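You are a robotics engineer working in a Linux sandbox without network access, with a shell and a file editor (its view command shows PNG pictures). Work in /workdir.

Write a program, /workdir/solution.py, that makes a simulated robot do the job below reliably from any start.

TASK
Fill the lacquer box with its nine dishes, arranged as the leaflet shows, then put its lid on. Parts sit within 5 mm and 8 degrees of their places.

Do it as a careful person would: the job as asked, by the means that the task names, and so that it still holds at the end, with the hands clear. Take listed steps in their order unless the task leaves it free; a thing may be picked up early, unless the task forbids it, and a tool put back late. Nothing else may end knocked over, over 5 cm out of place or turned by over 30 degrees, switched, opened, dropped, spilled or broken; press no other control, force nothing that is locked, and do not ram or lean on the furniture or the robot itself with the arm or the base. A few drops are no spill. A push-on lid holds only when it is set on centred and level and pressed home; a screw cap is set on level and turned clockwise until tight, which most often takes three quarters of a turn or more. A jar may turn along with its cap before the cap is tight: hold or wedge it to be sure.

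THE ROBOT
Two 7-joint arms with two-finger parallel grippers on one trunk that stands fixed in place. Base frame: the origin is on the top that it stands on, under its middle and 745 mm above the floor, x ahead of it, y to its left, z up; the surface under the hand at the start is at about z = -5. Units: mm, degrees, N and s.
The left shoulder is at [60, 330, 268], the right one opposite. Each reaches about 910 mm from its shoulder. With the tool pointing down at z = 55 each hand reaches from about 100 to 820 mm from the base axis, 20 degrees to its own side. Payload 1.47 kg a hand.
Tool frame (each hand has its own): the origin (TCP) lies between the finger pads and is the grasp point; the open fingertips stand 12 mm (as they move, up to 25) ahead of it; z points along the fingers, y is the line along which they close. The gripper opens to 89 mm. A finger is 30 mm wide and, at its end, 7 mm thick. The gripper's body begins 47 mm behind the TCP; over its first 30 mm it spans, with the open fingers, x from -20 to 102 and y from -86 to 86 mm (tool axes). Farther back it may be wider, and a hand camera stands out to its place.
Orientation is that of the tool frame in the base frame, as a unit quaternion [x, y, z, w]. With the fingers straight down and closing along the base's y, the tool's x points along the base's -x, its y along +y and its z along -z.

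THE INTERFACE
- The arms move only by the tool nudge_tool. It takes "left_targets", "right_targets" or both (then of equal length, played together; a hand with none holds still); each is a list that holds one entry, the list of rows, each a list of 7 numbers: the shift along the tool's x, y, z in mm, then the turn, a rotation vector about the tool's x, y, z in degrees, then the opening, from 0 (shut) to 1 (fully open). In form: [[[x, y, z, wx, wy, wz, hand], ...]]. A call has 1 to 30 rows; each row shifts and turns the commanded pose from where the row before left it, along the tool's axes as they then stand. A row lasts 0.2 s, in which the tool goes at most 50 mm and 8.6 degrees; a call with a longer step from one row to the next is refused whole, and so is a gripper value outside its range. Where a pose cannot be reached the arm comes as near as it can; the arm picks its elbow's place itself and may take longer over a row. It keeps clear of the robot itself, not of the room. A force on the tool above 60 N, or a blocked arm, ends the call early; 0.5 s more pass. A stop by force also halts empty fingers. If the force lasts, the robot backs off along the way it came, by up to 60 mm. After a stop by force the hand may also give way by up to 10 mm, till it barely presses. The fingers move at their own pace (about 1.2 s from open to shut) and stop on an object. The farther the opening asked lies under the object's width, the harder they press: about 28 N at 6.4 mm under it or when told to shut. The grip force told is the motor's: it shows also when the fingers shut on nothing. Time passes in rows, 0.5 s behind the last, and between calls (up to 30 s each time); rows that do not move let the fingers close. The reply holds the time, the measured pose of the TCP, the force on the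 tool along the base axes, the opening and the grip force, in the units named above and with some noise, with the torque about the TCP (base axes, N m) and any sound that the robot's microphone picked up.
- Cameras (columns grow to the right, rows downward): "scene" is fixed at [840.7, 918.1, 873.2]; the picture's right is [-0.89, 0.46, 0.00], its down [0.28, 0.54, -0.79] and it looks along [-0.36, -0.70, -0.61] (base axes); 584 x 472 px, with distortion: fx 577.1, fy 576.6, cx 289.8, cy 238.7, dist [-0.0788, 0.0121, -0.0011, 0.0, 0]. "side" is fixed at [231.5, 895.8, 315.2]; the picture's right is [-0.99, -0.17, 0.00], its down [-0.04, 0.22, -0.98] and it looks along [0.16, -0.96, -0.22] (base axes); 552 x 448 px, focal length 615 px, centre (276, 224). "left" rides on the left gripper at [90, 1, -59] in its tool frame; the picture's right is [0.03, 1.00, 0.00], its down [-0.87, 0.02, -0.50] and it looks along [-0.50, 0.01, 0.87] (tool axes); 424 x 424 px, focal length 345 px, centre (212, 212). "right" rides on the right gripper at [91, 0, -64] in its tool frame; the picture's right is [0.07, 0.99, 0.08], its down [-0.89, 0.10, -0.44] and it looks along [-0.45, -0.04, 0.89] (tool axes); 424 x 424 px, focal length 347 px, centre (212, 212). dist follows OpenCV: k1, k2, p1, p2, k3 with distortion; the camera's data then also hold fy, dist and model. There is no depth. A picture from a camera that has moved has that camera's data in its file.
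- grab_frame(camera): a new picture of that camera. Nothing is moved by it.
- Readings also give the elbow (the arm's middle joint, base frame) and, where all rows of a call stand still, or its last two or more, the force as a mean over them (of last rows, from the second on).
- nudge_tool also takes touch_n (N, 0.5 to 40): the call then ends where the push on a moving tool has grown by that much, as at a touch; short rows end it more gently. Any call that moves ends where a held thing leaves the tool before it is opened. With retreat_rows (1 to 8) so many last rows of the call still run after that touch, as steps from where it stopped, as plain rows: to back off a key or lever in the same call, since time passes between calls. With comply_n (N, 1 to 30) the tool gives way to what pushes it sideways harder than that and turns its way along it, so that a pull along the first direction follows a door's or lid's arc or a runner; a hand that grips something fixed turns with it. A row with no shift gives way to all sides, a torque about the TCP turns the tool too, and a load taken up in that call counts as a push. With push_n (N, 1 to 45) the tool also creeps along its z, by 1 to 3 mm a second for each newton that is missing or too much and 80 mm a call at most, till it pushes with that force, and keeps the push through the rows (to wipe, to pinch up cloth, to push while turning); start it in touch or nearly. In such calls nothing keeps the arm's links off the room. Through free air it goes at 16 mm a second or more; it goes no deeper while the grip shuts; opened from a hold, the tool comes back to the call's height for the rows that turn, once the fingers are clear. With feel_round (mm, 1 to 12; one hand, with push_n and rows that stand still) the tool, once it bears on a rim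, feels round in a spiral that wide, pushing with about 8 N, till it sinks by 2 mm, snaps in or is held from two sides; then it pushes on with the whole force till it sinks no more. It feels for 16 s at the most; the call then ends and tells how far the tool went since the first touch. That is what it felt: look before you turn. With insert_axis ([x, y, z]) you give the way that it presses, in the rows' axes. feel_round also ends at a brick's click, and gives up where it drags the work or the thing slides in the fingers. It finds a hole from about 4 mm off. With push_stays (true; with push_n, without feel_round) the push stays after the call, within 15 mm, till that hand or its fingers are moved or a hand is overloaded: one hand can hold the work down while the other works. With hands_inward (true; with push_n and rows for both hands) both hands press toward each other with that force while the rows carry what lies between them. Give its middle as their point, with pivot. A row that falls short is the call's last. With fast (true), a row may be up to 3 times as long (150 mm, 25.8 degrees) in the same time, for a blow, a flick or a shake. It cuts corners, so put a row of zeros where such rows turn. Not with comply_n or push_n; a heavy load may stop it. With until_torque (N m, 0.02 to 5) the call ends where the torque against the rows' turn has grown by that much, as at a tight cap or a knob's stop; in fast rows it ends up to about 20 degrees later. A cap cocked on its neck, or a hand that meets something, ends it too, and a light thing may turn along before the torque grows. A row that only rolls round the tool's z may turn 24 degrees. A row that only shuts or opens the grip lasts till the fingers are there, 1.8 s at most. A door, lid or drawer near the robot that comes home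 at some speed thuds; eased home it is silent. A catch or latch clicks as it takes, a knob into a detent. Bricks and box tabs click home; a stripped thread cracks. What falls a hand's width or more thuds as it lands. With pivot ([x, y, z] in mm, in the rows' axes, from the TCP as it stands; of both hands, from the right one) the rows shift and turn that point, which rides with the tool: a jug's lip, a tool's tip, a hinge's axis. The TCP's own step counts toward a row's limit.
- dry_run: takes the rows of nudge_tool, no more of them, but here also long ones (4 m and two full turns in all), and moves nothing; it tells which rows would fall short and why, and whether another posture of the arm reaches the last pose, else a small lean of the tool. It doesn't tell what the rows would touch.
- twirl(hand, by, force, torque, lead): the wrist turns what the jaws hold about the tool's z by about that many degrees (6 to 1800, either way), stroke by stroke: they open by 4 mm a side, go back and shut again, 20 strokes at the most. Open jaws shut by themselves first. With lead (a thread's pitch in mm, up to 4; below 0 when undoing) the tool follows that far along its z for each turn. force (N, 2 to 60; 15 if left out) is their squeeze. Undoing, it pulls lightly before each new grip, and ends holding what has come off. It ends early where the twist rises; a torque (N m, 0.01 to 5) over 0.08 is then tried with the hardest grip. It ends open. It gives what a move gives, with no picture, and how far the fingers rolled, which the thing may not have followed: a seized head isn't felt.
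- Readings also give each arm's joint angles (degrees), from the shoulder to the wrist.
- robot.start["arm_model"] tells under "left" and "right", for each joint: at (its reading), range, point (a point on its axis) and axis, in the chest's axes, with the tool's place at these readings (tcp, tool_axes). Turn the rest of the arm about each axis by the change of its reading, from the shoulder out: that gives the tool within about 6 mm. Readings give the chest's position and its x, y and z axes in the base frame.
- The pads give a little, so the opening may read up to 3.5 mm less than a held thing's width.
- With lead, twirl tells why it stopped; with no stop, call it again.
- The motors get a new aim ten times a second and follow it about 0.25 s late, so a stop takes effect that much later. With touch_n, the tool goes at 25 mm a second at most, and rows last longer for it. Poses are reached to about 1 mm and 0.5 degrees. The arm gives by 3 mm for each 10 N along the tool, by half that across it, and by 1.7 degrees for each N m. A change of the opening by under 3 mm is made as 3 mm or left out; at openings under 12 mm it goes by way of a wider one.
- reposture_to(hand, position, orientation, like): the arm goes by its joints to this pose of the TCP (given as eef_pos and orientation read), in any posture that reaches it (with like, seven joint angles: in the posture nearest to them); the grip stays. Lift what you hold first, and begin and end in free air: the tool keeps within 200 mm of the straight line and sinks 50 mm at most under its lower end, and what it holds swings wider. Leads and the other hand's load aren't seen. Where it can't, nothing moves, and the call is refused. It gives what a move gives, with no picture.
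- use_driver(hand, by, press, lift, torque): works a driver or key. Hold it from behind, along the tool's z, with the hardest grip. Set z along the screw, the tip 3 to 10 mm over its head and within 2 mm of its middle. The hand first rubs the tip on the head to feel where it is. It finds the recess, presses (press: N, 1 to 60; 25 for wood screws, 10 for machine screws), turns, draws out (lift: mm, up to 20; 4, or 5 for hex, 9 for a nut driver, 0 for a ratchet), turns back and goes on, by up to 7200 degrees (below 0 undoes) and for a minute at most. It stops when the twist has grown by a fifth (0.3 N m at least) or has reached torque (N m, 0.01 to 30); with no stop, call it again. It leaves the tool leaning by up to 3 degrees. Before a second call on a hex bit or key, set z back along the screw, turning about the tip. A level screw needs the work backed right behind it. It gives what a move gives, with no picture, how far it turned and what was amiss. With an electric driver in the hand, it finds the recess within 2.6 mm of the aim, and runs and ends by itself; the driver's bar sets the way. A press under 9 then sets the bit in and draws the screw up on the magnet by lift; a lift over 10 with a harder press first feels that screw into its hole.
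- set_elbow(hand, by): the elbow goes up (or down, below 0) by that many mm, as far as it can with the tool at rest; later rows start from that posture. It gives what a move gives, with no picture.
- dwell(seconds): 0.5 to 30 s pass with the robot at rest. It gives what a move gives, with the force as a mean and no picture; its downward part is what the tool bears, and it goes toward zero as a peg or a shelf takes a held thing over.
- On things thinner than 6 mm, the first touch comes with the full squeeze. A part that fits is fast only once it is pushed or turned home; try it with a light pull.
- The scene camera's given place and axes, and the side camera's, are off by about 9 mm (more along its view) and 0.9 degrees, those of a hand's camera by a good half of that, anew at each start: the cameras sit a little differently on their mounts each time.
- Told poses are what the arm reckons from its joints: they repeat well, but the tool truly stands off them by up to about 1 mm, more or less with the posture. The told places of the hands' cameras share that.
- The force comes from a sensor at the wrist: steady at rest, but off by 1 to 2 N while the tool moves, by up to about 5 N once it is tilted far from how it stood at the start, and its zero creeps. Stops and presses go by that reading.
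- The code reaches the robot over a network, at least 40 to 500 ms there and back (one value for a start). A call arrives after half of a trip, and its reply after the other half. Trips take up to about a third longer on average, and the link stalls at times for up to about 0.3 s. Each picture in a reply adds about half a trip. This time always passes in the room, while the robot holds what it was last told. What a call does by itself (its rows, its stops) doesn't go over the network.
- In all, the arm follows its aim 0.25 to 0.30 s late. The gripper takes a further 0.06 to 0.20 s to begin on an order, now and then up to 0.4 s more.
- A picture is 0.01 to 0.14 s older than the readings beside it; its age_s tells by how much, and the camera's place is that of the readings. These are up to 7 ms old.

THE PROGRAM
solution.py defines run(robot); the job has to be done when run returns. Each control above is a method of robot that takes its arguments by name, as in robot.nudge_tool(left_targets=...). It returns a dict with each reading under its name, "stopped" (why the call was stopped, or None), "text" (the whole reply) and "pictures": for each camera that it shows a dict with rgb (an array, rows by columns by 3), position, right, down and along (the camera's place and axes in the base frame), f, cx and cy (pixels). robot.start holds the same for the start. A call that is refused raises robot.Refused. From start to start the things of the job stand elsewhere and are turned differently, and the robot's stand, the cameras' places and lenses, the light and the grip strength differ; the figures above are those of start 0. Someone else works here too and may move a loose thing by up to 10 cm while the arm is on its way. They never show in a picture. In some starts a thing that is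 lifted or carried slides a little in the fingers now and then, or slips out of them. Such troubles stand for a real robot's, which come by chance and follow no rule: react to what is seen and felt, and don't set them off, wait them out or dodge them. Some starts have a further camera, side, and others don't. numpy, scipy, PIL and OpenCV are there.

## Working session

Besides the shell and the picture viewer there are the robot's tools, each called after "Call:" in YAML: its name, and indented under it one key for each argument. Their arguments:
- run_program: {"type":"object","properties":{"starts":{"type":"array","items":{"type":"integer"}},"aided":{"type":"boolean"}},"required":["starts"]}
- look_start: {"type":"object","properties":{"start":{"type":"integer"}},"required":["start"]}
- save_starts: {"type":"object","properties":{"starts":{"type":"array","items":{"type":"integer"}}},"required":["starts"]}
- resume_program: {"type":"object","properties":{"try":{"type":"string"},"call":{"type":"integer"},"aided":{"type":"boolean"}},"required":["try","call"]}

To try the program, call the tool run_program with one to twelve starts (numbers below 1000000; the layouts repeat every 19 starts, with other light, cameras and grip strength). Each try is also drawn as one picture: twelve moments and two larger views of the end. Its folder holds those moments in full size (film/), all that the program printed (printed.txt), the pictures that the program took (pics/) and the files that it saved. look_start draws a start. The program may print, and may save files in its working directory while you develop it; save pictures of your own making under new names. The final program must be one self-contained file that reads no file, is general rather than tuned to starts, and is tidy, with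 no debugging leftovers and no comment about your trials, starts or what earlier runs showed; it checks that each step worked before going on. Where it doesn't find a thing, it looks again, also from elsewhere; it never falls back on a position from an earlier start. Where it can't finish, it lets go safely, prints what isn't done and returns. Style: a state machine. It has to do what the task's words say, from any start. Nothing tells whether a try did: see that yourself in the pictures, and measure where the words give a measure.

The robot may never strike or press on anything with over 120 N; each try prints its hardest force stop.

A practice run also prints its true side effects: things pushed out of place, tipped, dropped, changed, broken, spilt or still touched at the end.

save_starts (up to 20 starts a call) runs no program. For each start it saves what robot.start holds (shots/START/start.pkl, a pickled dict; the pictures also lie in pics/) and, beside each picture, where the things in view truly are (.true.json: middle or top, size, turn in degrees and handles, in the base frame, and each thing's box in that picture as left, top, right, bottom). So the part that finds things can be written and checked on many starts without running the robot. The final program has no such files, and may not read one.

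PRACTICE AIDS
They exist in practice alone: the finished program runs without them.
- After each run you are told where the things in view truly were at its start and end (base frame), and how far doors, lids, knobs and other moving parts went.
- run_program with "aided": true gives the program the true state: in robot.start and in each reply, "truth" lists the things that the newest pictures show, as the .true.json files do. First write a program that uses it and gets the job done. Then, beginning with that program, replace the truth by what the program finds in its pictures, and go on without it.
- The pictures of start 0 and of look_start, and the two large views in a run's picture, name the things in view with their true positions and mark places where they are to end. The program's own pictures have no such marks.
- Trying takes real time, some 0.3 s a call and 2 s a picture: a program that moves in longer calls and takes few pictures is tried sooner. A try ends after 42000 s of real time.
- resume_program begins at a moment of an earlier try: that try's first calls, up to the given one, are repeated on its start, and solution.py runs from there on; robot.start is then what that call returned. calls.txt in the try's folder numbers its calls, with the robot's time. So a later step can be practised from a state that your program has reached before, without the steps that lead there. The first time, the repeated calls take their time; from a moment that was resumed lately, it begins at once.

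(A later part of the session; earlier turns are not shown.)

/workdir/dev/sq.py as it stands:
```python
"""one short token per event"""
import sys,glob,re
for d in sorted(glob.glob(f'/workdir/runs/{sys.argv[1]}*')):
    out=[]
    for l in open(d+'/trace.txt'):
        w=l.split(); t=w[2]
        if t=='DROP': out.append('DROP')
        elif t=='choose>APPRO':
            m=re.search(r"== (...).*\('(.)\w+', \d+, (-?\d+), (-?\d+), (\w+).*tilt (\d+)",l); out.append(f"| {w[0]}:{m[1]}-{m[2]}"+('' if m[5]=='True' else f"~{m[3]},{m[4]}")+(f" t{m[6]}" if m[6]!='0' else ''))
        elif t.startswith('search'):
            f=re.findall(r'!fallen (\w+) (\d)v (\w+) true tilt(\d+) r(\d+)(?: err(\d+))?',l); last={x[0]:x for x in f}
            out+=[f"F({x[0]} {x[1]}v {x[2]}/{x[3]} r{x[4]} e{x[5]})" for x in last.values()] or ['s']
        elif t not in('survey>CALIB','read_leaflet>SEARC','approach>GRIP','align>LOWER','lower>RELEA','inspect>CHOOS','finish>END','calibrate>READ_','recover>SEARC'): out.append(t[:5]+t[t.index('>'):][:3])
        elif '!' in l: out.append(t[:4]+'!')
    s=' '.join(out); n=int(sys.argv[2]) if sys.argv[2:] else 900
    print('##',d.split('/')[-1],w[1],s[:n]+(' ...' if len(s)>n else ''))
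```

```bash
cd /workdir/dev; python sq.py 022 2500
```

```text
## 022_start68 1278s s | 71:pol-r~-90,-20 | 88:pol-r | 105:ses-r carry>RE s | 117:ses-r | 136:apr-l DROP s | 156:apr-r~0,0 appro>SE F(apr 3v tilt26/27 r110 e2) | 176:apr-r t26 | 196:gin-r~90,-30 appro>SE s | 200:gin-r~0,-20 | 217:gin-r DROP F(gin 3v tilt0/0 r24 e1) | 242:gin-r | 259:ber-r DROP F(ber 6v tilt59/59 r126 e1) | 291:ber-r~88,-10 t59 lower>RE s | 310:ber-r | 328:wal-r DROP F(wal 5v tilt90/90 r146 e1) | 357:wal-r~269,0 t90 lower>RE s | 374:wal-r | 391:ric-r DROP F(ric 3v tilt0/0 r69 e1) | 413:ric-r | 431:juj-l DROP F(juj 5v tilt90/90 r4 e0) | 463:juj-l~90,0 t90 lower>RE s | 481:juj-l lower>AL | 502:pin-r DROP F(pin 3v tilt90/90 r142 e1) | 529:pin-r~-134,0 t90 lower>RE s | 551:pin-r | 568:lid-l DROP F(lid 3v tilt16/16 r61 e12) | 596:lid-r t16 choos>FI
## 022_start72 829s s | 70:pol-l | 93:ses-l DROP s | 108:ses-l | 126:apr-l DROP F(apr 3v tilt16/16 r63 e1) | 150:apr-l t16 | 168:gin-r | 193:ber-l DROP F(ber 3v tilt0/0 r85 e1) | 221:ber-l | 240:wal-l | 260:ric-l | 278:juj-l | 297:pin-l~90,-10 | 315:pin-l DROP F(pin 3v tilt0/0 r72 e1) | 336:pin-l | 354:lid-l DROP F(lid 3v tilt14/14 r30 e13) | 377:lid-l t14 choos>FI
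## 022_start74 1185s s | 69:pol-l DROP s | 89:pol-l~180,-10 | 106:pol-l | 124:ses-l DROP s | 141:ses-l | 159:apr-l | 177:gin-r | 200:ber-l~-90,10 | 224:ber-l DROP s | 238:ber-l | 255:wal-r DROP F(wal 3v tilt90/90 r139 e0) | 282:wal-r~-89,10 t90 lower>RE s | 307:wal-l | 324:ric-r DROP F(ric 6v tilt90/90 r153 e1) | 366:ric-r~89,0 t90 lower>RE s | 385:ric-r | 403:juj-r~-90,-20 | 419:juj-r DROP F(juj 3v tilt0/0 r84 e1) | 439:juj-r | 457:pin-l DROP F(pin 6v tilt90/90 r238 e1) | 491:pin-l~269,-10 t90 lower>RE s | 511:pin-l | 528:lid-l DROP F(lid 3v tilt16/16 r80 e11) | 550:lid-l t16 choos>FI
## 022_start75 1036s s | 69:pol-r DROP s | 90:pol-r | 107:ses-r | 127:apr-r grip>>RE s | 138:apr-r DROP F(apr 3v tilt0/0 r53 e0) | 159:apr-r | 178:gin-r | 195:ber-r DROP F(ber 3v tilt0/0 r69 e0) | 223:ber-r | 241:wal-l | 272:ric-r~-90,-20 | 292:ric-r DROP F(ric 3v tilt0/0 r66 e0) | 317:ric-r | 335:juj-r | 352:pin-r DROP F(pin 3v tilt0/0 r38 e1) | 374:pin-r | 392:lid-l DROP F(lid 3v tilt16/16 r40 e11) | 421:lid-r t16 choos>FI
## 022_start84 1490s s | 69:pol-r DROP F(pol 3v tilt0/0 r42 e1) | 93:pol-r | 110:ses-r DROP F(ses 4v tilt90/90 r138 e1) | 138:ses-r~-22,0 t90 lower>RE F(ses 3v tilt91/90 r195 e1) | 167:ses-r~-22,0 t91 lower>RE s | 185:ses-r | 202:apr-l~-90,-10 | 226:apr-l | 243:gin-r | 268:ber-r DROP F(ber 3v tilt90/90 r36 e1) | 291:ber-r~-89,0 t90 lower>RE s | 308:ber-r | 325:wal-r DROP F(wal 3v tilt0/0 r85 e0) | 347:wal-r | 365:ric-r | 382:juj-l~-90,50 appro>CH | 393:juj-l~180,-30 | 412:juj-r | 439:pin-l DROP F(pin 3v tilt90/90 r141 e1) | 469:pin-l~45,0 t90 lower>RE F(pin 3v tilt91/90 r200 e0) | 494:pin-l~180,0 t91 lower>RE F(pin 3v tilt90/90 r201 e0) | 519:pin-l~269,0 t90 lower>RE F(pin 3v tilt91/90 r192 e1) | 544:pin-l~179,0 t91 lower>RE F(pin 3v tilt90/90 r200 e0) | 569:pin-l~45,0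 t90 lower>RE F(pin 3v tilt90/90 r198 e0) | 594:pin-l~135,0 t90 lower>RE s | 614:pin-l | 631:lid-l DROP F(lid 3v tilt11/11 r17 e11) | 654:lid-l t11 choos>FI
## 022_start89 1060s s | 69:pol-r | 88:ses-l | 116:apr-r DROP F(apr 3v tilt0/0 r89 e1) | 142:apr-r | 161:gin-r | 182:ber-r DROP F(ber 4v tilt0/0 r64 e1) | 204:ber-r | 221:wal-l DROP F(wal 3v tilt88/90 r50 e3) | 249:wal-l~-157,0 t88 lower>RE s | 269:wal-l | 287:ric-l DROP F(ric 3v tilt0/0 r66 e2) | 308:ric-l | 338:juj-r | 358:pin-r DROP F(pin 3v tilt0/0 r55 e2) | 379:pin-r | 397:lid-l DROP F(lid 3v tilt17/15 r27 e15) | 423:lid-l t17 lower>AL lower>AL lower>AL lower>AL lower>AL lower>AL lower>CA | 493:lid-l choos>FI
```

```bash
cd /workdir; cat src/00_head.py src/10_geometry.py
```

```text
"""Fill the lacquer box with its nine dishes as the leaflet shows, then put the lid on.

The hand cameras survey the table, read the leaflet and calibrate themselves on the box. Each part
is then located, gripped, measured in the hand, lowered into its place by touch and checked.
Units are mm, degrees and N; poses are 4x4 matrices in the robot's base frame.
"""
import contextlib
import itertools
from collections import Counter
from dataclasses import dataclass, replace
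from enum import Enum, auto

import cv2
import numpy as np
from scipy.ndimage import maximum_filter1d
from scipy.optimize import least_squares, linear_sum_assignment
from scipy.spatial import ConvexHull
from scipy.spatial.distance import cdist
from scipy.spatial.transform import Rotation

# The set at nominal size; the actual size is measured. Octagons are given from middle to flat.
BOX_FOOT, BOX_FOOT_HEIGHT, BOX_FLOOR = 104.0, 7.0, 7.5
RIM_OUTER, RIM_INNER, RIM_HEIGHT = 96.0, 91.0, 21.0
DISH_LENGTH, DISH_WIDTH, DISH_HEIGHT, WALL = 58.4, 72.5, 32.0, 2.1
CUP_RADIUS, CUP_HEIGHT = 29.0, 47.0
LID_RADIUS, LID_HEIGHT, KNOB_RADIUS, KNOB_TOP = 101.5, 57.0, 13.0, 81.0
RING_RADIUS = 60.5

# Lightness, redness and yellowness of each wedge's filling.
FILLINGS = {
    "apricot dish": (-0.02, 0.35, 0.3), "berry dish": (0.01, 0.26, -0.23),
    "ginkgo dish": (-0.26, -0.37, 0.32), "jujube dish": (-0.49, 0.58, -0.04),
    "pollen dish": (0.13, -0.06, 0.33), "rice dish": (0.17, -0.13, -0.16),
    "sesame dish": (-0.77, -0.11, -0.12), "walnut dish": (-0.31, 0.18, 0.09),
}
# The order of the leaflet's steps, as slots counted clockwise from the top of its drawing.
SLOT_ORDER = (7, 0, 1, 2, 6, 5, 3, 4)
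# ---------------------------------------------------------------- geometry

UP = np.array([0.0, 0.0, 1.0])


def wrap(angle, period=360.0):
    return (angle + period / 2) % period - period / 2


def direction(angle):
    angle = np.radians(angle)
    return np.stack([np.cos(angle), np.sin(angle), np.zeros_like(angle)], -1)


def bearing(vector):
    return np.degrees(np.arctan2(vector[1], vector[0]))


def unit(vectors):
    return vectors / (np.linalg.norm(vectors, axis=-1, keepdims=True) + 1e-12)


def apart(a, b):
    """Horizontal distance between two points."""
    return float(np.hypot(a[0] - b[0], a[1] - b[1]))


def motion(step):
    """The pose for a shift (first three numbers) and a rotation vector (last three)."""
    pose = np.eye(4)
    pose[:3, :3] = cv2.Rodrigues(np.radians(np.asarray(step[3:6], float)))[0]
    pose[:3, 3] = step[:3]
    return pose


def frame(position=(0, 0, 0), yaw=0.0):
    return motion([*position, 0, 0, yaw])


def pose_from(position, axes):
    pose = frame(position)
    pose[:3, :3] = Rotation.from_matrix(np.transpose(axes)).as_matrix()
    return pose


def difference(a, b):
    """The shift and turn, in the axes of pose a, that lead to pose b."""
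    step = np.linalg.inv(a) @ b
    return np.r_[step[:3, 3], Rotation.from_matrix(step[:3, :3]).as_rotvec(degrees=True)]


def transform(pose, points):
    return np.asarray(points) @ pose[:3, :3].T + pose[:3, 3]


def raised(pose, height):
    return frame(UP * height) @ pose


def backed(pose, distance):
    return pose @ frame(-UP * distance)


def yaw_of(pose):
    return bearing(pose[:3, 0])


def tilt_of(pose):
    return np.degrees(np.arccos(np.clip(pose[2, 2], -1, 1)))


def polygon(radius, sides=8):
    return direction((np.arange(sides) + 0.5) * 360 / sides) * radius / np.cos(np.pi / sides)


def wedge(inset=0.0):
    """A dish's outline, its wide side toward +x."""
    x = DISH_LENGTH / 2 - inset
    wide = DISH_WIDTH / 2 - inset * (np.tan(np.pi / 8) + 1 / np.cos(np.pi / 8))
    narrow = wide - 2 * x * np.tan(np.pi / 8)
    return np.array([[x, -wide, 0], [x, wide, 0], [-x, narrow, 0], [-x, -narrow, 0]])


def prism(outline, top, bottom=0.0):
    return np.vstack([outline + UP * bottom, outline + UP * top])


def block(x, y, z):
    return np.array(list(itertools.product(x, y, z)), float)


def padded(corners, margin):
    """The corners of a convex solid that is grown by a margin."""
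    return (corners[:, None] + margin * np.vstack([np.eye(3), -np.eye(3)])).reshape(-1, 3)


def outside(corners, points):
    """How far points lie beyond a convex solid as seen from above; negative within it."""
    lines = ConvexHull(corners[:, :2]).equations
    return (points[..., :2] @ lines[:, :2].T + lines[:, 2]).max(-1)


def hidden_by(corners, points, eye, margin):
    """Which points a convex solid, grown by a margin, hides from the eye."""
    planes = ConvexHull(corners).equations
    start = points @ planes[:, :3].T + planes[:, 3] - margin
    slope = (eye - points) @ planes[:, :3].T + 1e-9
    cut = -start / slope
    return np.where(slope < 0, cut, 0).max(1) < np.where(slope > 0, cut, 1).min(1)


# ---------------------------------------------------------------- models of the things

class Shape:
    """An upright prism as points on its edges, each with its direction and its two faces."""

    def __init__(self, outline, height, period, spacing):
        self.outline, self.height, self.period, self.spacing = outline, height, period, spacing
        self.foot = outline
        self.solids = [prism(outline, height)]
        self.edges = np.zeros((0, 4, 3))
        self.add_loop(outline, height, UP, 1)

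    @property
    def radius(self):
        return np.linalg.norm(self.foot, axis=1).max()

    def add_edge(self, a, b, face, other_face):
        count = max(2, round(np.linalg.norm(b - a) / self.spacing))
        rows = [[a + (b - a) * (i + 0.7) / (count + 0.4), unit(b - a), face, other_face]
                for i in range(count)]
        self.edges = np.vstack([self.edges, rows])

    def add_loop(self, outline, z, face, wall):
        """A level loop of edges; wall is 1 for an outer wall, -1 for an inner one, 0 for inlay."""
        for a, b in zip(outline, np.roll(outline, -1, 0)):
            side = wall * np.cross(unit(b - a), UP) if wall else face
            self.add_edge(a + UP * z, b + UP * z, face, side)

    def add_walls(self):
        self.add_loop(self.outline, 0, -UP, 1)
        normals = np.cross(unit(np.roll(self.outline, -1, 0) - self.outline), UP)
        for corner, face, other_face in zip(self.outline, normals, np.roll(normals, 1, 0)):
            self.add_edge(corner, corner + UP * self.height, face, other_face)


def vessel_shape(outline, inner, filling, height, period):
    shape = Shape(outline, height, period, 4.5)
    shape.add_loop(inner, height, UP, -1)
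    shape.add_walls()
    grid = block(np.arange(-36, 37, 2), np.arange(-36, 37, 2), [height - 3])
    shape.filling = grid[outside(filling, grid) < 0]
    return shape


def box_shape():
    shape = Shape(polygon(RIM_OUTER), RIM_HEIGHT, 45, 7.0)
    shape.foot = polygon(BOX_FOOT)
    shape.add_loop(polygon(RIM_INNER), RIM_HEIGHT, UP, -1)
    shape.add_loop(shape.foot, BOX_FOOT_HEIGHT, UP, 1)
    shape.add_loop(shape.foot, 0, -UP, 1)
    return shape


def lid_shape():
    shape = Shape(polygon(LID_RADIUS), LID_HEIGHT, 45, 7.0)
    shape.add_walls()
    shape.solids.append(prism(polygon(KNOB_RADIUS + 1), KNOB_TOP, LID_HEIGHT))
    petals = ((0, 17.7, 37.3, 53.2, 10.4), (22.5, 44.5, 58.0, 67.6, 6.4))
    for (turn, near, middle, far, width), i in itertools.product(petals, range(8)):
        kite = [[near, 0, 0], [middle, -width, 0], [far, 0, 0], [middle, width, 0]]
        shape.add_loop(transform(frame(yaw=turn + 45 * i), kite), LID_HEIGHT, UP, 0)
    return shape


DISH = vessel_shape(wedge(), wedge(WALL), wedge(9), DISH_HEIGHT, 360)
CUP = vessel_shape(polygon(CUP_RADIUS), polygon(CUP_RADIUS - WALL), polygon(20), CUP_HEIGHT, 45)
BOX, LID = box_shape(), lid_shape()


class Thing:
    """A part of the set. Its pose is that of the middle of its underside."""

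    def __init__(self, shape, pose, size, name=""):
        self.shape, self.pose, self.size, self.name = shape, pose, size, name
        self.quality, self.tone = 0.0, None

    @property
    def position(self):
        return self.pose[:3, 3]

    @property
    def tipped(self):
        return tilt_of(self.pose) > 55

    def points(self, nominal):
        return transform(self.pose, np.asarray(nominal) * self.size)

    def solids(self):
        return [self.points(corners) for corners in self.shape.solids]

    def facing(self, eye):
        return unit(eye - self.position) @ self.pose[:3, 2]

    def at(self, pose):
        return Thing(self.shape, pose, self.size, self.name)

    def flipped(self):
        return self.at(self.pose @ motion([0, 0, self.shape.height * self.size, 180, 0, 0]))


class Leaflet:
    """The standing card. Its pose is that of the middle of its lower edge, x facing the back."""

    ASPECT, LEAN, DEPTH = 0.73, np.radians(30), 0.46
    RING = 0.365, 0.16

    def __init__(self, pose, width):
        self.pose, self.width = pose, width

    def points(self, across, up):
        """Places on the page, in page widths: right of the middle and up from the lower edge."""
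        across, up = np.broadcast_arrays(across, up)
        local = np.stack([up * np.sin(self.LEAN), -across, up * np.cos(self.LEAN)], -1)
        return transform(self.pose, local * self.width)

    def solids(self):
        page = self.points([-0.5, 0.5, -0.5, 0.5], [0, 0, self.ASPECT, self.ASPECT])
        strut = transform(self.pose, block([self.DEPTH], [-0.5, 0.5], [0]) * self.width)
        return [np.vstack([page, strut])]
```

```bash
cd /workdir; sed -n 1,290p src/20_vision.py
```

```text
# ---------------------------------------------------------------- pictures

class Mount:
    """How a camera truly sits against its told place, and how well that is known."""

    def __init__(self):
        self.error = np.eye(4)
        self.calibrated = False

    @property
    def doubt(self):
        return 2.0 if self.calibrated else 7.0


class View:
    """A picture, its camera, and the parts of the robot that stood in the way."""

    def __init__(self, picture, mount, robot_solids):
        self.rgb = np.asarray(picture["rgb"], np.float32)
        self.mount, self.robot_solids = mount, robot_solids
        axes = [picture["right"], picture["down"], picture["along"]]
        self.told = pose_from(picture["position"], axes)
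        self.focal = np.array([picture["f"], picture.get("fy", picture["f"])])
        self.centre = np.array([picture["cx"], picture["cy"]]) - 0.5
        self.distortion = picture.get("dist")

    @property
    def pose(self):
        return self.told @ self.mount.error

    @property
    def eye(self):
        return self.pose[:3, 3]

    def project(self, points):
        local = transform(np.linalg.inv(self.pose), points)
        flat = local[..., :2] / np.maximum(local[..., 2:], 1.0)
        if self.distortion is not None:
            k1, k2, p1, p2, k3 = self.distortion
            r2 = np.minimum((flat ** 2).sum(-1, keepdims=True), 1.5)
            skew = np.array([p2, p1])
            radial = 1 + r2 * (k1 + r2 * (k2 + r2 * k3)) + 2 * (flat @ skew)[..., None]
            flat = flat * radial + r2 * skew
        return flat * self.focal + self.centre

    def frames(self, pixels, border=3):
        return ((pixels > border) & (pixels < np.array(self.rgb.shape[1::-1]) - 1 - border)).all(-1)

    def sees(self, points, solids=()):
        seen = self.frames(self.project(points))
        for group, margin in ((self.robot_solids, self.mount.doubt), (solids, 0.7)):
            for corners in group:
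                if seen.any():
                    seen[seen] = ~hidden_by(corners, points[seen], self.eye, margin)
        return seen

    def open_area(self, solids=()):
        """A mask of the pixels that show neither the robot nor one of the solids."""
        mask = np.ones(self.rgb.shape[:2], np.float32)
        for corners in [*self.robot_solids, *solids]:
            corners = padded(corners, self.mount.doubt)
            corners = corners[(corners - self.eye) @ self.pose[:3, 2] > 10]
            if len(corners) > 2:
                cv2.fillConvexPoly(mask, cv2.convexHull(self.project(corners).astype(np.int32)), 0)
        return mask

    def colours(self, points):
        return sample(self.rgb, self.project(points)[None])[0]


def sample(image, pixels, method=cv2.INTER_LINEAR, border=cv2.BORDER_REPLICATE):
    pixels = np.clip(pixels, -9, 4000).astype(np.float32)
    return cv2.remap(image, pixels, None, method, borderMode=border)


# ---------------------------------------------------------------- exact poses from edges

class Trace:
    """The edges that one view shows across each visible edge point of a thing."""

    STEP = 0.5

    def __init__(self, view, thing, solids=(), reach=np.zeros(6)):
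        self.view = view
        edges = thing.shape.edges
        points = thing.points(edges[:, 0])
        along, face, other_face = (edges[:, i] @ thing.pose[:3, :3].T for i in (1, 2, 3))
        sight = unit(view.eye - points)
        facing = np.stack([(face * sight).sum(1), (other_face * sight).sum(1)])
        upright = np.abs(edges[:, 1, 2]) > 0.5
        keep = (facing.max(0) > 0.15) & ~(upright & (facing.min(0) > 0)) & view.sees(points, solids)
        for corners in thing.solids():
            keep &= ~hidden_by(corners, points, view.eye, -0.2)
        self.count = int(keep.sum())
        if not self.count:
            return
        self.nominal, points = edges[keep, 0], points[keep]
        self.pixels = view.project(points)
        slopes = np.stack([view.project(points + axis) - self.pixels for axis in np.eye(3)], -1)
        tangents = unit(np.einsum("nij,nj->ni", slopes, along[keep]))
        normals = tangents[:, ::-1] * [1, -1]
        pull = np.einsum("ni,nij->nj", normals, slopes) @ thing.pose[:3, :3]
        off_the_wall = (edges[keep, 2] + edges[keep, 3]) * [1, 1, 0]
        sign = np.where((pull * off_the_wall).sum(1, keepdims=True) < 0, -1, 1)
        self.normals, pull = normals * sign, pull * sign
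        lever = (self.nominal - UP * thing.shape.height) * thing.size
        self.jacobian = np.hstack([pull, np.radians(np.cross(lever, pull))])
        outer = (edges[:, 0] * edges[:, 3]).sum(1) > 0
        window = min(np.ceil((np.abs(self.jacobian) @ reach).max()), 80) + 4
        breadth = np.clip(1.7 * view.focal[0] / np.linalg.norm(view.eye - points[0]), 2.5, 5)
        self.scan(tangents * breadth, window, ((facing.min(0) < 0) & outer)[keep], thing.shape in (DISH, CUP))

    def scan(self, tangents, window, silhouette, black):
        """Find the peaks of the colour gradient along each normal, and how distinct they are."""
        steps = np.arange(-window - 2 * self.STEP, window + 2.5 * self.STEP, self.STEP)
        line = self.pixels[:, None] + self.normals[:, None] * steps[:, None]
        profile = np.mean([sample(self.view.rgb, line + tangents[:, None] * shift, cv2.INTER_CUBIC)
                           for shift in np.linspace(-1, 1, 7)], 0)
        rise = profile[:, 2:] - profile[:, :-2]
        slope = np.sqrt((rise ** 2).mean(2))
        before, here, after = slope[:, :-2], slope[:, 1:-1], slope[:, 2:]
        peak = (here > before) & (here >= after) & (here > 0.4 * maximum_filter1d(here, 9))
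        strength = here ** 2 / (here ** 2 + (0.09 * profile[:, 2:-2].mean(2) + 2) ** 2)
        strength[silhouette[:, None] & (rise[:, 1:-1].sum(2) < 0)] *= 0.6
        if black:
            chroma = np.ptp(profile, axis=2)
            fading = (chroma[:, 1:-3] - chroma[:, 3:-1]) / (here + 2)
            strength *= np.clip(1.5 - 2.5 * fading, 0, 1)
        self.strength = strength * peak * self.view.frames(line[:, 2:-2], 1)
        vertex = (after - before) / np.maximum(4 * here - 2 * before - 2 * after, 1e-6)
        self.offsets = steps[2:-2] + self.STEP * np.clip(vertex, -0.5, 0.5)

    def score(self, steps, spacing):
        """How much edge each of many pose changes meets, forgiving the spacing between them."""
        blur = np.median(np.linalg.norm(self.jacobian * spacing, axis=1)) / self.STEP
        spread = sum(maximum_filter1d(self.strength, 2 * int(extra + share * blur) + 1)
                     for extra, share in ((1, 0.2), (1.5, 0.4), (2, 0.6)))
        last = spread.shape[1] - 1
        index = np.clip(steps @ self.jacobian.T / self.STEP + last / 2 + 0.5, 0, last).astype(int)
        return spread[np.arange(self.count), index].sum(1)

    def match(self, step, tolerance):
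        """For each point, the offset and weight of the best edge near where a step puts it."""
        miss = self.offsets - (self.jacobian @ step)[:, None]
        weights = self.strength * np.exp(-0.5 * (miss / tolerance) ** 2)
        best = np.arange(self.count), weights.argmax(1)
        return self.offsets[best], weights[best]


def traces_of(thing, views, solids=(), reach=np.zeros(6)):
    traces = [Trace(view, thing, solids, reach) for view in views]
    return [trace for trace in traces if trace.count >= 12]


def search_step(traces, reach):
    """The pose change within reach that meets most edges, by a coarse-to-fine beam search."""
    effect = np.sqrt((np.vstack([trace.jacobian for trace in traces]) ** 2).mean(0)) + 1e-6
    pixels = 1.0
    while np.prod(2 * np.round(reach * effect / pixels) + 1) > 6000:
        pixels *= 1.2
    counts = np.round(reach * effect / pixels).astype(int)
    spacing = 2 * reach / (2 * counts + 1)
    steps = np.array(list(itertools.product(*(range(-n, n + 1) for n in counts)))) * spacing
    while True:
        ranking = np.argsort(-sum(trace.score(steps, spacing) for trace in traces))
        coarse = spacing * effect > 1.0
        if not coarse.any():
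            return steps[ranking[0]]
        spacing = np.where(coarse, spacing / 2, spacing)
        around = np.array(list(itertools.product(*((-0.5, 0.5) if c else (0,) for c in coarse))))
        steps = (steps[ranking[:80], None] + around * spacing).reshape(-1, 6)


def fit(thing, views, reach, solids=()):
    """A copy of the thing, moved to where its edges lie in the views.

    reach gives how far it may be off in each shift and turn of its own axes (0: not at all).
    The copy's quality is the share of its visible edges that were found.
    """
    thing, reach = thing.at(thing.pose), np.asarray(reach, float)
    pivot = frame(UP * thing.shape.height * thing.size)
    free = reach > 0
    for searched in (reach, np.minimum(reach, 1.5), 0 * reach):
        traces = traces_of(thing, views, solids, searched)
        if not traces:
            return thing
        step = search_step(traces, searched)
        jacobian = np.vstack([trace.jacobian[:, free] for trace in traces])
        for tolerance in (1.2, 0.9, 0.7, 0.7):
            offsets, weights = np.hstack([trace.match(step, tolerance) for trace in traces])
            normal = jacobian.T * weights @ jacobian + np.diag(4 / reach[free] ** 2)
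            step[free] = np.linalg.solve(normal, jacobian.T @ (weights * offsets))
        thing.pose = thing.pose @ pivot @ motion(step) @ np.linalg.inv(pivot)
    thing.quality = float(np.hstack([trace.match(step, 1.2)[1] for trace in traces]).mean())
    return thing


def refit(thing, views, reach, solids=()):
    """Like fit, but the thing stays close to its known pose unless another fits clearly better."""
    near, far = (fit(thing, views, within, solids) for within in (np.minimum(reach, 1.2), reach))
    return far if far.quality > near.quality + 0.07 else near


def calibrate(box, views):
    """Correct a hand camera's mount, and the box's pose and size; tells whether all views agree."""
    sightings = [(view, fit(box, [view], [32, 32, 35, 1.5, 1.5, 9])) for view in views]
    traces = [Trace(view, seen) for view, seen in sightings if seen.quality > 0.55]
    traces = [trace for trace in traces if trace.count > 100]
    if len(traces) < 5:
        return False
    views = [trace.view for trace in traces]
    mount, origin, size = views[0].mount, box.pose, box.size
    spread = np.array([5, 5, 7, 0.6, 0.6, 0.6, 50, 50, 50, 20, 20])

    def residuals(values, matches):
        mount.error = motion(values[:6])
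        box.pose, box.size = origin @ frame(values[6:9], values[9]), size + values[10] / 100
        misses = [np.sqrt(weights) * (((trace.view.project(box.points(trace.nominal)) - trace.pixels)
                                       * trace.normals).sum(1) - offsets)
                  for trace, offsets, weights in matches]
        return np.concatenate([*misses, values / spread])

    values = np.zeros(len(spread))
    for tolerance in (0.8, 1.2, 0.9):
        matches = [(trace, *trace.match(np.zeros(6), tolerance)) for trace in traces]
        values = least_squares(residuals, values, args=(matches,), loss="soft_l1", f_scale=0.7).x
        residuals(values, matches)
        traces = traces_of(box, views)
    agreeing = [trace for trace in traces if trace.match(np.zeros(6), 1.2)[1].mean() > 0.5]
    mount.calibrated = len(agreeing) >= max(5, len(views) - 1)
    if not mount.calibrated:
        mount.error = np.eye(4)
    return mount.calibrated


def mostly_seen(thing, views, solids):
    corners = thing.points(thing.shape.outline + UP * thing.shape.height)
    return np.any([view.sees(corners, solids) for view in views], 0).mean() > 0.7


# ---------------------------------------------------------------- finding things

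class Chart:
    """A grid over a part of the table on which the evidence of several views is added up."""

    def __init__(self, middle, extent, cell, taken=()):
        self.cell = cell
        x, y = (np.arange(at - half, at + half, cell) for at, half in zip(middle, extent))
        self.grid = np.stack(np.meshgrid(x, y, [0.0], indexing="ij"), -1)[:, :, 0]
        self.free = np.ones(self.grid.shape[:2], bool)
        for corners in taken:
            self.free &= outside(corners, self.grid) > 20

    def warp(self, view, image, mask, z):
        """An image and its mask as they lie on the level plane at height z."""
        pixels = view.project(self.grid + UP * z)
        return sample(image, pixels), sample(mask, pixels, cv2.INTER_NEAREST, cv2.BORDER_CONSTANT)

    def gather(self, layers, offsets):
        """For each cell, the sum of each layer's value at its offset from that cell."""
        total = np.zeros(self.grid.shape[:2], np.float32)
        rows, columns = total.shape
        for layer, (i, j) in zip(layers, np.round(offsets[:, :2] / self.cell).astype(int)):
            if abs(i) < rows and abs(j) < columns:
                total[max(-i, 0):rows - max(i, 0), max(-j, 0):columns - max(j, 0)] += \
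                    layer[max(i, 0):rows + min(i, 0), max(j, 0):columns + min(j, 0)]
        return total


def outline_layers(chart, views, solids, levels, bins):
    """Charts of dark-to-bright edges by their direction, and of how well each cell was seen.

    A standing thing's outline is its foot on the side toward the camera and its top elsewhere.
    """
    edges = np.zeros((bins, *chart.grid.shape[:2]), np.float32)
    cover = np.zeros(chart.grid.shape[:2], np.float32)
    rows, columns = np.indices(cover.shape)
    for view in views:
        mask, sight = view.open_area(solids), view.eye - chart.grid
        pixels = chart.cell * view.focal[0] / (view.eye[2] - levels[0])
        image = np.log(cv2.GaussianBlur(view.rgb[..., 1], (0, 0), 0.35 * pixels) + 40)
        for z, side in zip(levels, (1, -1)):
            flat, seen = chart.warp(view, image, mask, z)
            seen = cv2.erode(seen, None)
            dx, dy = cv2.Scharr(flat, -1, 0, 1) / 16, cv2.Scharr(flat, -1, 1, 0) / 16
            power = dx * dx + dy * dy
            facing = side * (dx * sight[..., 0] + dy * sight[..., 1]) > 0
            index = np.round(np.arctan2(dy, dx) * bins / (2 * np.pi)).astype(int) % bins
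            edges[index, rows, columns] += seen * facing * power / (power + 0.06)
            cover += seen / 2
```

```bash
cd /workdir; sed -n 291,545p src/20_vision.py
```

```text
    edges = sum(weight * np.roll(edges, shift, 0)
                for shift, weight in zip(range(-2, 3), (0.4, 0.9, 1, 0.9, 0.4)))
    return [cv2.GaussianBlur(layer, (0, 0), 1.0) for layer in edges], cover


def find_outlines(shape, sizes, views, solids, chart, level, count):
    """The likeliest places of a shape that stands upright at a level, best first."""
    bins = 48
    levels = level, level + shape.height * np.mean(sizes)
    edges, cover = outline_layers(chart, views, solids, levels, bins)
    loop = Shape((shape.outline + shape.foot) / 2, 0, shape.period, shape.radius / 7).edges
    best = np.zeros((3, *cover.shape), np.float32)
    for size, yaw in itertools.product(sizes, np.arange(0, shape.period, 360 / bins)):
        offsets = transform(frame(yaw=yaw), loop[:, 0] * size)
        index = np.round((bearing(loop[:, 3].T) + yaw) * bins / 360).astype(int) % bins
        score = 1.0
        for side in np.array_split(np.arange(len(loop)), 4):
            met = chart.gather([edges[i] for i in index[side]], offsets[side])
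            seen = chart.gather([cover] * len(side), offsets[side])
            score = score * np.sqrt(np.sqrt(met / (seen + 0.3 * len(side))))
        better = chart.free & (score > best[0])
        best[0][better], best[1][better], best[2][better] = score[better], size, yaw
    found = []
    while len(found) < count and best[0].max() > 0.12:
        cell = np.unravel_index(best[0].argmax(), cover.shape)
        score, size, yaw = map(float, best[:, cell[0], cell[1]])
        found.append(Thing(shape, frame(chart.grid[cell] + UP * level, yaw), size))
        found[-1].quality = score
        best[0][np.linalg.norm(chart.grid - chart.grid[cell], axis=2) < 0.6 * shape.radius] = 0
    return found


def line_distances(view, known, ignored, bins):
    """For each direction, how far each pixel lies from a line that no known thing explains."""
    explained = [(-99, -99)]
    for thing in known:
        solids = [solid for other in known if other is not thing for solid in other.solids()]
        explained += [pixel for trace in traces_of(thing, [view], solids) for pixel in trace.pixels]
    layers = np.ones((bins, *view.rgb.shape[:2]), np.uint8)
    for channel in cv2.split((16 * np.sqrt(view.rgb)).astype(np.uint8)):
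        lines = cv2.createLineSegmentDetector(quant=1.0).detect(channel)[0]
        for a, b in [] if lines is None else lines.round().astype(int).reshape(-1, 2, 2):
            if apart(a, b) > 17 and cdist(np.linspace(a, b, 7), explained).min(1).mean() > 3:
                for index in int(bearing(b - a) % 180 * bins / 180) + np.arange(-1, 2):
                    cv2.line(layers[index % bins], a, b, 0)
    layers[:, view.open_area(ignored) == 0] = 1
    return np.array([cv2.distanceTransform(layer, cv2.DIST_L2, 3) for layer in layers])


def top_heights(view, known):
    """For each pixel, the height of the known thing's top that it shows, if any."""
    heights = np.full(view.rgb.shape[:2], -99, np.float32)
    for thing in known:
        top = thing.points(thing.shape.outline + UP * thing.shape.height)
        if view.frames(view.project(top)).any():
            cv2.fillConvexPoly(heights, view.project(top).astype(np.int32), top[:, 2].min())
    return heights


class TumbleSearch:
    """Finds a thing in any posture near a spot, by trying many poses against straight edges."""

    BINS = 18

    def __init__(self, thing, views, known, ignored):
        self.thing, self.views = thing, views
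        self.distances = [line_distances(view, known, ignored, self.BINS) for view in views]
        parts = [other for other in known if other.shape is not BOX]
        self.heights = [top_heights(view, parts) for view in views]
        self.space = Space(ignored + [part.solids()[0] for part in parts])
        sketch = Shape(thing.shape.outline, thing.shape.height, 0, thing.shape.radius / 2.5)
        sketch.add_walls()
        self.middle = UP * thing.shape.height / 2 * thing.size
        self.points, self.edges = sketch.edges[:, 0] * thing.size - self.middle, sketch.edges
        self.chance = np.random.default_rng(0)

    def scores(self, places, turns, tolerance):
        """The share of the visible edges that lie within a tolerance of a line, for each pose."""
        points = self.points @ turns.transpose(0, 2, 1) + places[:, None]
        ahead = points + self.edges[:, 1] @ turns.transpose(0, 2, 1)
        total, count = 0.0, 25.0
        for view, distances, heights in zip(self.views, self.distances, self.heights):
            sight = np.einsum("ni,nij->nj", view.eye - places, turns)
            facing = [sight @ face.T > (self.points * face).sum(1) for face in
                      (self.edges[:, 2], self.edges[:, 3])]
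            pixels = view.project(points)
            column, row = np.clip(pixels + 0.5, 0, len(heights) - 1).astype(int).transpose(2, 0, 1)
            seen = (facing[0] | facing[1]) & view.frames(pixels)
            seen &= points[..., 2] > heights[row, column] - 8
            angle = bearing((view.project(ahead) - pixels).T).T
            index = ((angle + 180) * self.BINS / 180).astype(int) % self.BINS
            scale = np.linalg.norm(view.eye - self.thing.position) / view.focal[0] / tolerance
            met = seen * np.exp(-(distances[index, row, column] * scale) ** 2)
            total, count = total + met.sum(1), count + seen.sum(1)
        return total / count

    def scatter(self, levels, count):
        """Poses as they may come of a fall: upright, aslant or on the side, at one of the levels."""
        chance, shape = self.chance, self.thing.shape
        sides = self.edges[np.abs(self.edges[:, 3, 2]) < 0.5, 3]
        tipped = chance.random((count, 1)) < (0.35 if shape is not LID else 0)
        tilts = 90 * np.cross(UP, chance.choice(sides, count)) * tipped
        tilts += chance.normal(0, [20, 20, 0], (count, 3)) * (chance.random((count, 1)) < 0.7)
        turns = (Rotation.from_rotvec(UP * chance.uniform(0, 360, (count, 1)), degrees=True)
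                 * Rotation.from_rotvec(tilts, degrees=True)).as_matrix()
        places = self.thing.position + direction(chance.uniform(0, 360, count)) * chance.uniform(0, 160, (count, 1))
        places[:, 2] = chance.choice(levels, count) - (turns[:, 2] @ self.points.T).min(1)
        return places, turns

    def guesses(self, levels):
        """The likeliest poses, best first."""
        batches = [self.scatter(levels, 5000) for _ in range(30)]
        scores = np.concatenate([self.scores(*batch, 7.0) for batch in batches])
        places, turns = map(np.concatenate, zip(*batches))
        for count, spread in zip(np.geomspace(3000, 150, 12).astype(int), np.geomspace(4, 1.2, 12)):
            kept = np.argsort(-scores)[:count]
            places, turns, scores = places[kept], turns[kept], np.full(count, -np.inf)
            for step in [0] + [spread] * 8:
                twists = self.chance.normal(0, 1.3 * step / self.thing.shape.radius, (count, 3))
                moved = self.chance.normal(places, step)
                turned = Rotation.from_rotvec(twists).as_matrix() @ turns
                merit = self.scores(moved, turned, 1.5 * spread) * (self.space.room(moved) > 5)
                better = merit > scores
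                places[better], turns[better], scores[better] = moved[better], turned[better], merit[better]
        while scores.max() > 0:
            best = scores.argmax()
            guess = self.thing.at(pose_from(places[best], turns[best].T) @ frame(-self.middle))
            guess.quality = scores[best]
            yield guess
            alike = np.abs(turns[:, :, 2] @ turns[best, :, 2]) > 0.95
            scores[alike & (np.linalg.norm(places - places[best], axis=1) < 9)] = 0


def find_leaflet(views, chart, level):
    """The leaflet, by its two rows of four dark drawings on bright paper, and their contrast."""
    columns, rows = np.array([-0.36, -0.12, 0.12, 0.36]), (0.15, 0.45)
    dark = np.array([(u + du, v + dv) for u in columns for v in rows
                     for du, dv in ((-0.06, 0), (0.06, 0), (0, -0.05), (0, 0.05))])
    bright = np.array([(u, v) for u in (-0.48, 0.48) for v in (0.05, 0.25, 0.35, 0.55, 0.7)]
                      + [(u, 0.35) for u in (-0.36, -0.24, -0.12, 0, 0.12, 0.24, 0.36)]
                      + [(u, 0.02) for u in (-0.36, -0.27, 0.03, 0.12, 0.24, 0.36)]
                      + [(u, 0.53) for u in (-0.24, 0, 0.24)]
                      + [(0.06, 0.29), (0.18, 0.29), (0.3, 0.7), (0.4, 0.7), (-0.39, 0.6)])
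    images = [cv2.GaussianBlur(view.rgb.min(2), (0, 0), 2.5) for view in views]
    images = [np.minimum(image / np.percentile(view.rgb[..., 1], 90), 1)
              for image, view in zip(images, views)]
    masks = [view.open_area() for view in views]
    layers = {}

    def layer(height):
        key = round(height / 12)
        if key not in layers:
            pairs = [chart.warp(*seen, level + 12 * key) for seen in zip(views, images, masks)]
            layers[key] = ((sum(flat * mask for flat, mask in pairs) + 0.1)
                           / (sum(mask for _, mask in pairs) + 0.2))
        return layers[key]

    def brightness(model, spots):
        offsets = model.points(*spots.T)
        return chart.gather([layer(z) for z in offsets[:, 2]], offsets) / len(spots)

    best, leaflet = -1.0, None
    for width, yaw in itertools.product(range(370, 480, 15), range(-90, 91, 3)):
        model = Leaflet(frame(yaw=yaw), width)
        score = brightness(model, bright) - brightness(model, dark)
        cell = np.unravel_index(score.argmax(), score.shape)
        if score[cell] > best:
            best, leaflet = score[cell], Leaflet(frame(chart.grid[cell] + UP * level, yaw), width)
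    return leaflet, float(best)


def find_wall(leaflet, views):
    """The wall behind the leaflet, as a solid that begins where the table's colour ends."""
    turns, depths = np.arange(-24, 25, 1.5), leaflet.DEPTH * leaflet.width + np.arange(0, 200, 8)
    poses = [leaflet.pose @ frame([depth, 0, 0], turn) for depth in depths for turn in turns]
    strips = np.array([transform(pose, block([-12, 12], range(-700, 701, 20), [0]))
                       for pose in poses])
    contrast = 0.0
    for view in views:
        pixels = view.project(strips)
        seen = sample(view.open_area(leaflet.solids()), pixels, border=cv2.BORDER_CONSTANT)
        colours = np.log(sample(cv2.GaussianBlur(view.rgb, (0, 0), 2), pixels) + 20)
        near, far = np.hsplit(2 * colours[..., 0] - 1.5 * colours[..., 2], 2)
        contrast += (np.clip(near - far, -0.5, 0.5) * np.minimum(*np.hsplit(seen, 2))).sum(1)
    return transform(poses[contrast.argmax()], block([0, 700], [-1500, 1500], [0, 1500]))


def main_colour(colours):
    """The colour of a filling, leaving out the shadows between its pieces and the highlights."""
    ranked = colours[np.argsort(colours.max(1))]
    return np.median(ranked[int(0.4 * len(ranked)):int(0.9 * len(ranked))], 0)


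def tone(colour, ground):
    """Lightness, redness and yellowness of a colour against the ground beside it."""
    red, green, blue = np.log(colour / (ground + 1) + 0.12)
    return np.array([(red + green) / 3, red - green, 0.4 * np.tanh(2 * (green - blue))])


def filling_grain(thing, views, solids):
    """How uneven a vessel's open face looks, from the view that faces it best; None if none does."""
    filling = thing.points(thing.shape.filling)
    view = max(views, key=lambda view: thing.facing(view.eye) * view.sees(filling, solids).mean())
    filling = filling[view.sees(filling, solids)]
    if thing.facing(view.eye) < 0.2 or len(filling) < 40:
        return None
    here, *beside = (np.log(view.colours(filling + shift).mean(1) + 20)
                     for shift in (0, *(4 * thing.pose[:3, :2].T)))
    return np.median(np.abs(beside - here).max(0))


def filling_tone(thing, views, solids):
    """The tone of what a dish holds against the table; None if no view shows both."""
    filling = thing.points(thing.shape.filling)
    around = thing.position * [1, 1, 0] + np.vstack([polygon(r, 24) for r in (60, 85, 110, 150)])
    tones = []
    for view in views:
        inner, outer = view.sees(filling, solids), view.sees(around, [*solids, *thing.solids()])
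        if inner.mean() > 0.7 and outer.sum() >= 10:
            table = main_colour(view.colours(around[outer]))
            tones.append(tone(main_colour(view.colours(filling[inner])), table))
    return np.median(tones, 0) if tones else None


def read_ring(leaflet, view):
    """The fillings in the leaflet's drawing from above, clockwise from the top; None if unclear."""
    steps = np.linspace(-0.18, 0.18, 181)
    page = leaflet.points(*np.meshgrid(leaflet.RING[0] + steps, leaflet.RING[1] - steps))
    seen = view.sees(page.reshape(-1, 3)).reshape(page.shape[:2])
    if seen.mean() < 0.5:
        return None
    image = sample(view.rgb, view.project(page))
    paper = main_colour(image[seen])
    ink = ((image[..., 1] < 0.55 * paper[1]) & seen).astype(np.uint8)
    for contour in cv2.findContours(ink, cv2.RETR_LIST, cv2.CHAIN_APPROX_NONE)[0]:
        hull = cv2.convexHull(contour)
        left, top, width, height = cv2.boundingRect(hull)
        middle, radii = np.array([left + width / 2, top + height / 2]), np.array([width, height]) / 2
        if np.abs(radii - 51).max() > 11 or np.abs(middle - 90).max() > 32:
            continue
        tones = []
        for slot in range(8):
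            rays = direction(45.0 * slot - 90 + np.linspace(-11, 11, 7))[:, :2]
            spots = middle + radii * rays * np.linspace(0.42, 0.75, 9)[:, None, None]
            tones.append(tone(main_colour(sample(image, spots).reshape(-1, 3)), paper))
        known = np.array(list(FILLINGS.values()))
        misfit = cdist(tones - np.mean(tones, 0), known - known.mean(0))
        slots, kinds = linear_sum_assignment(misfit ** 2)
        if misfit[slots, kinds].max() < 0.4:
            return tuple(list(FILLINGS)[kind] for kind in kinds)
    return None
```

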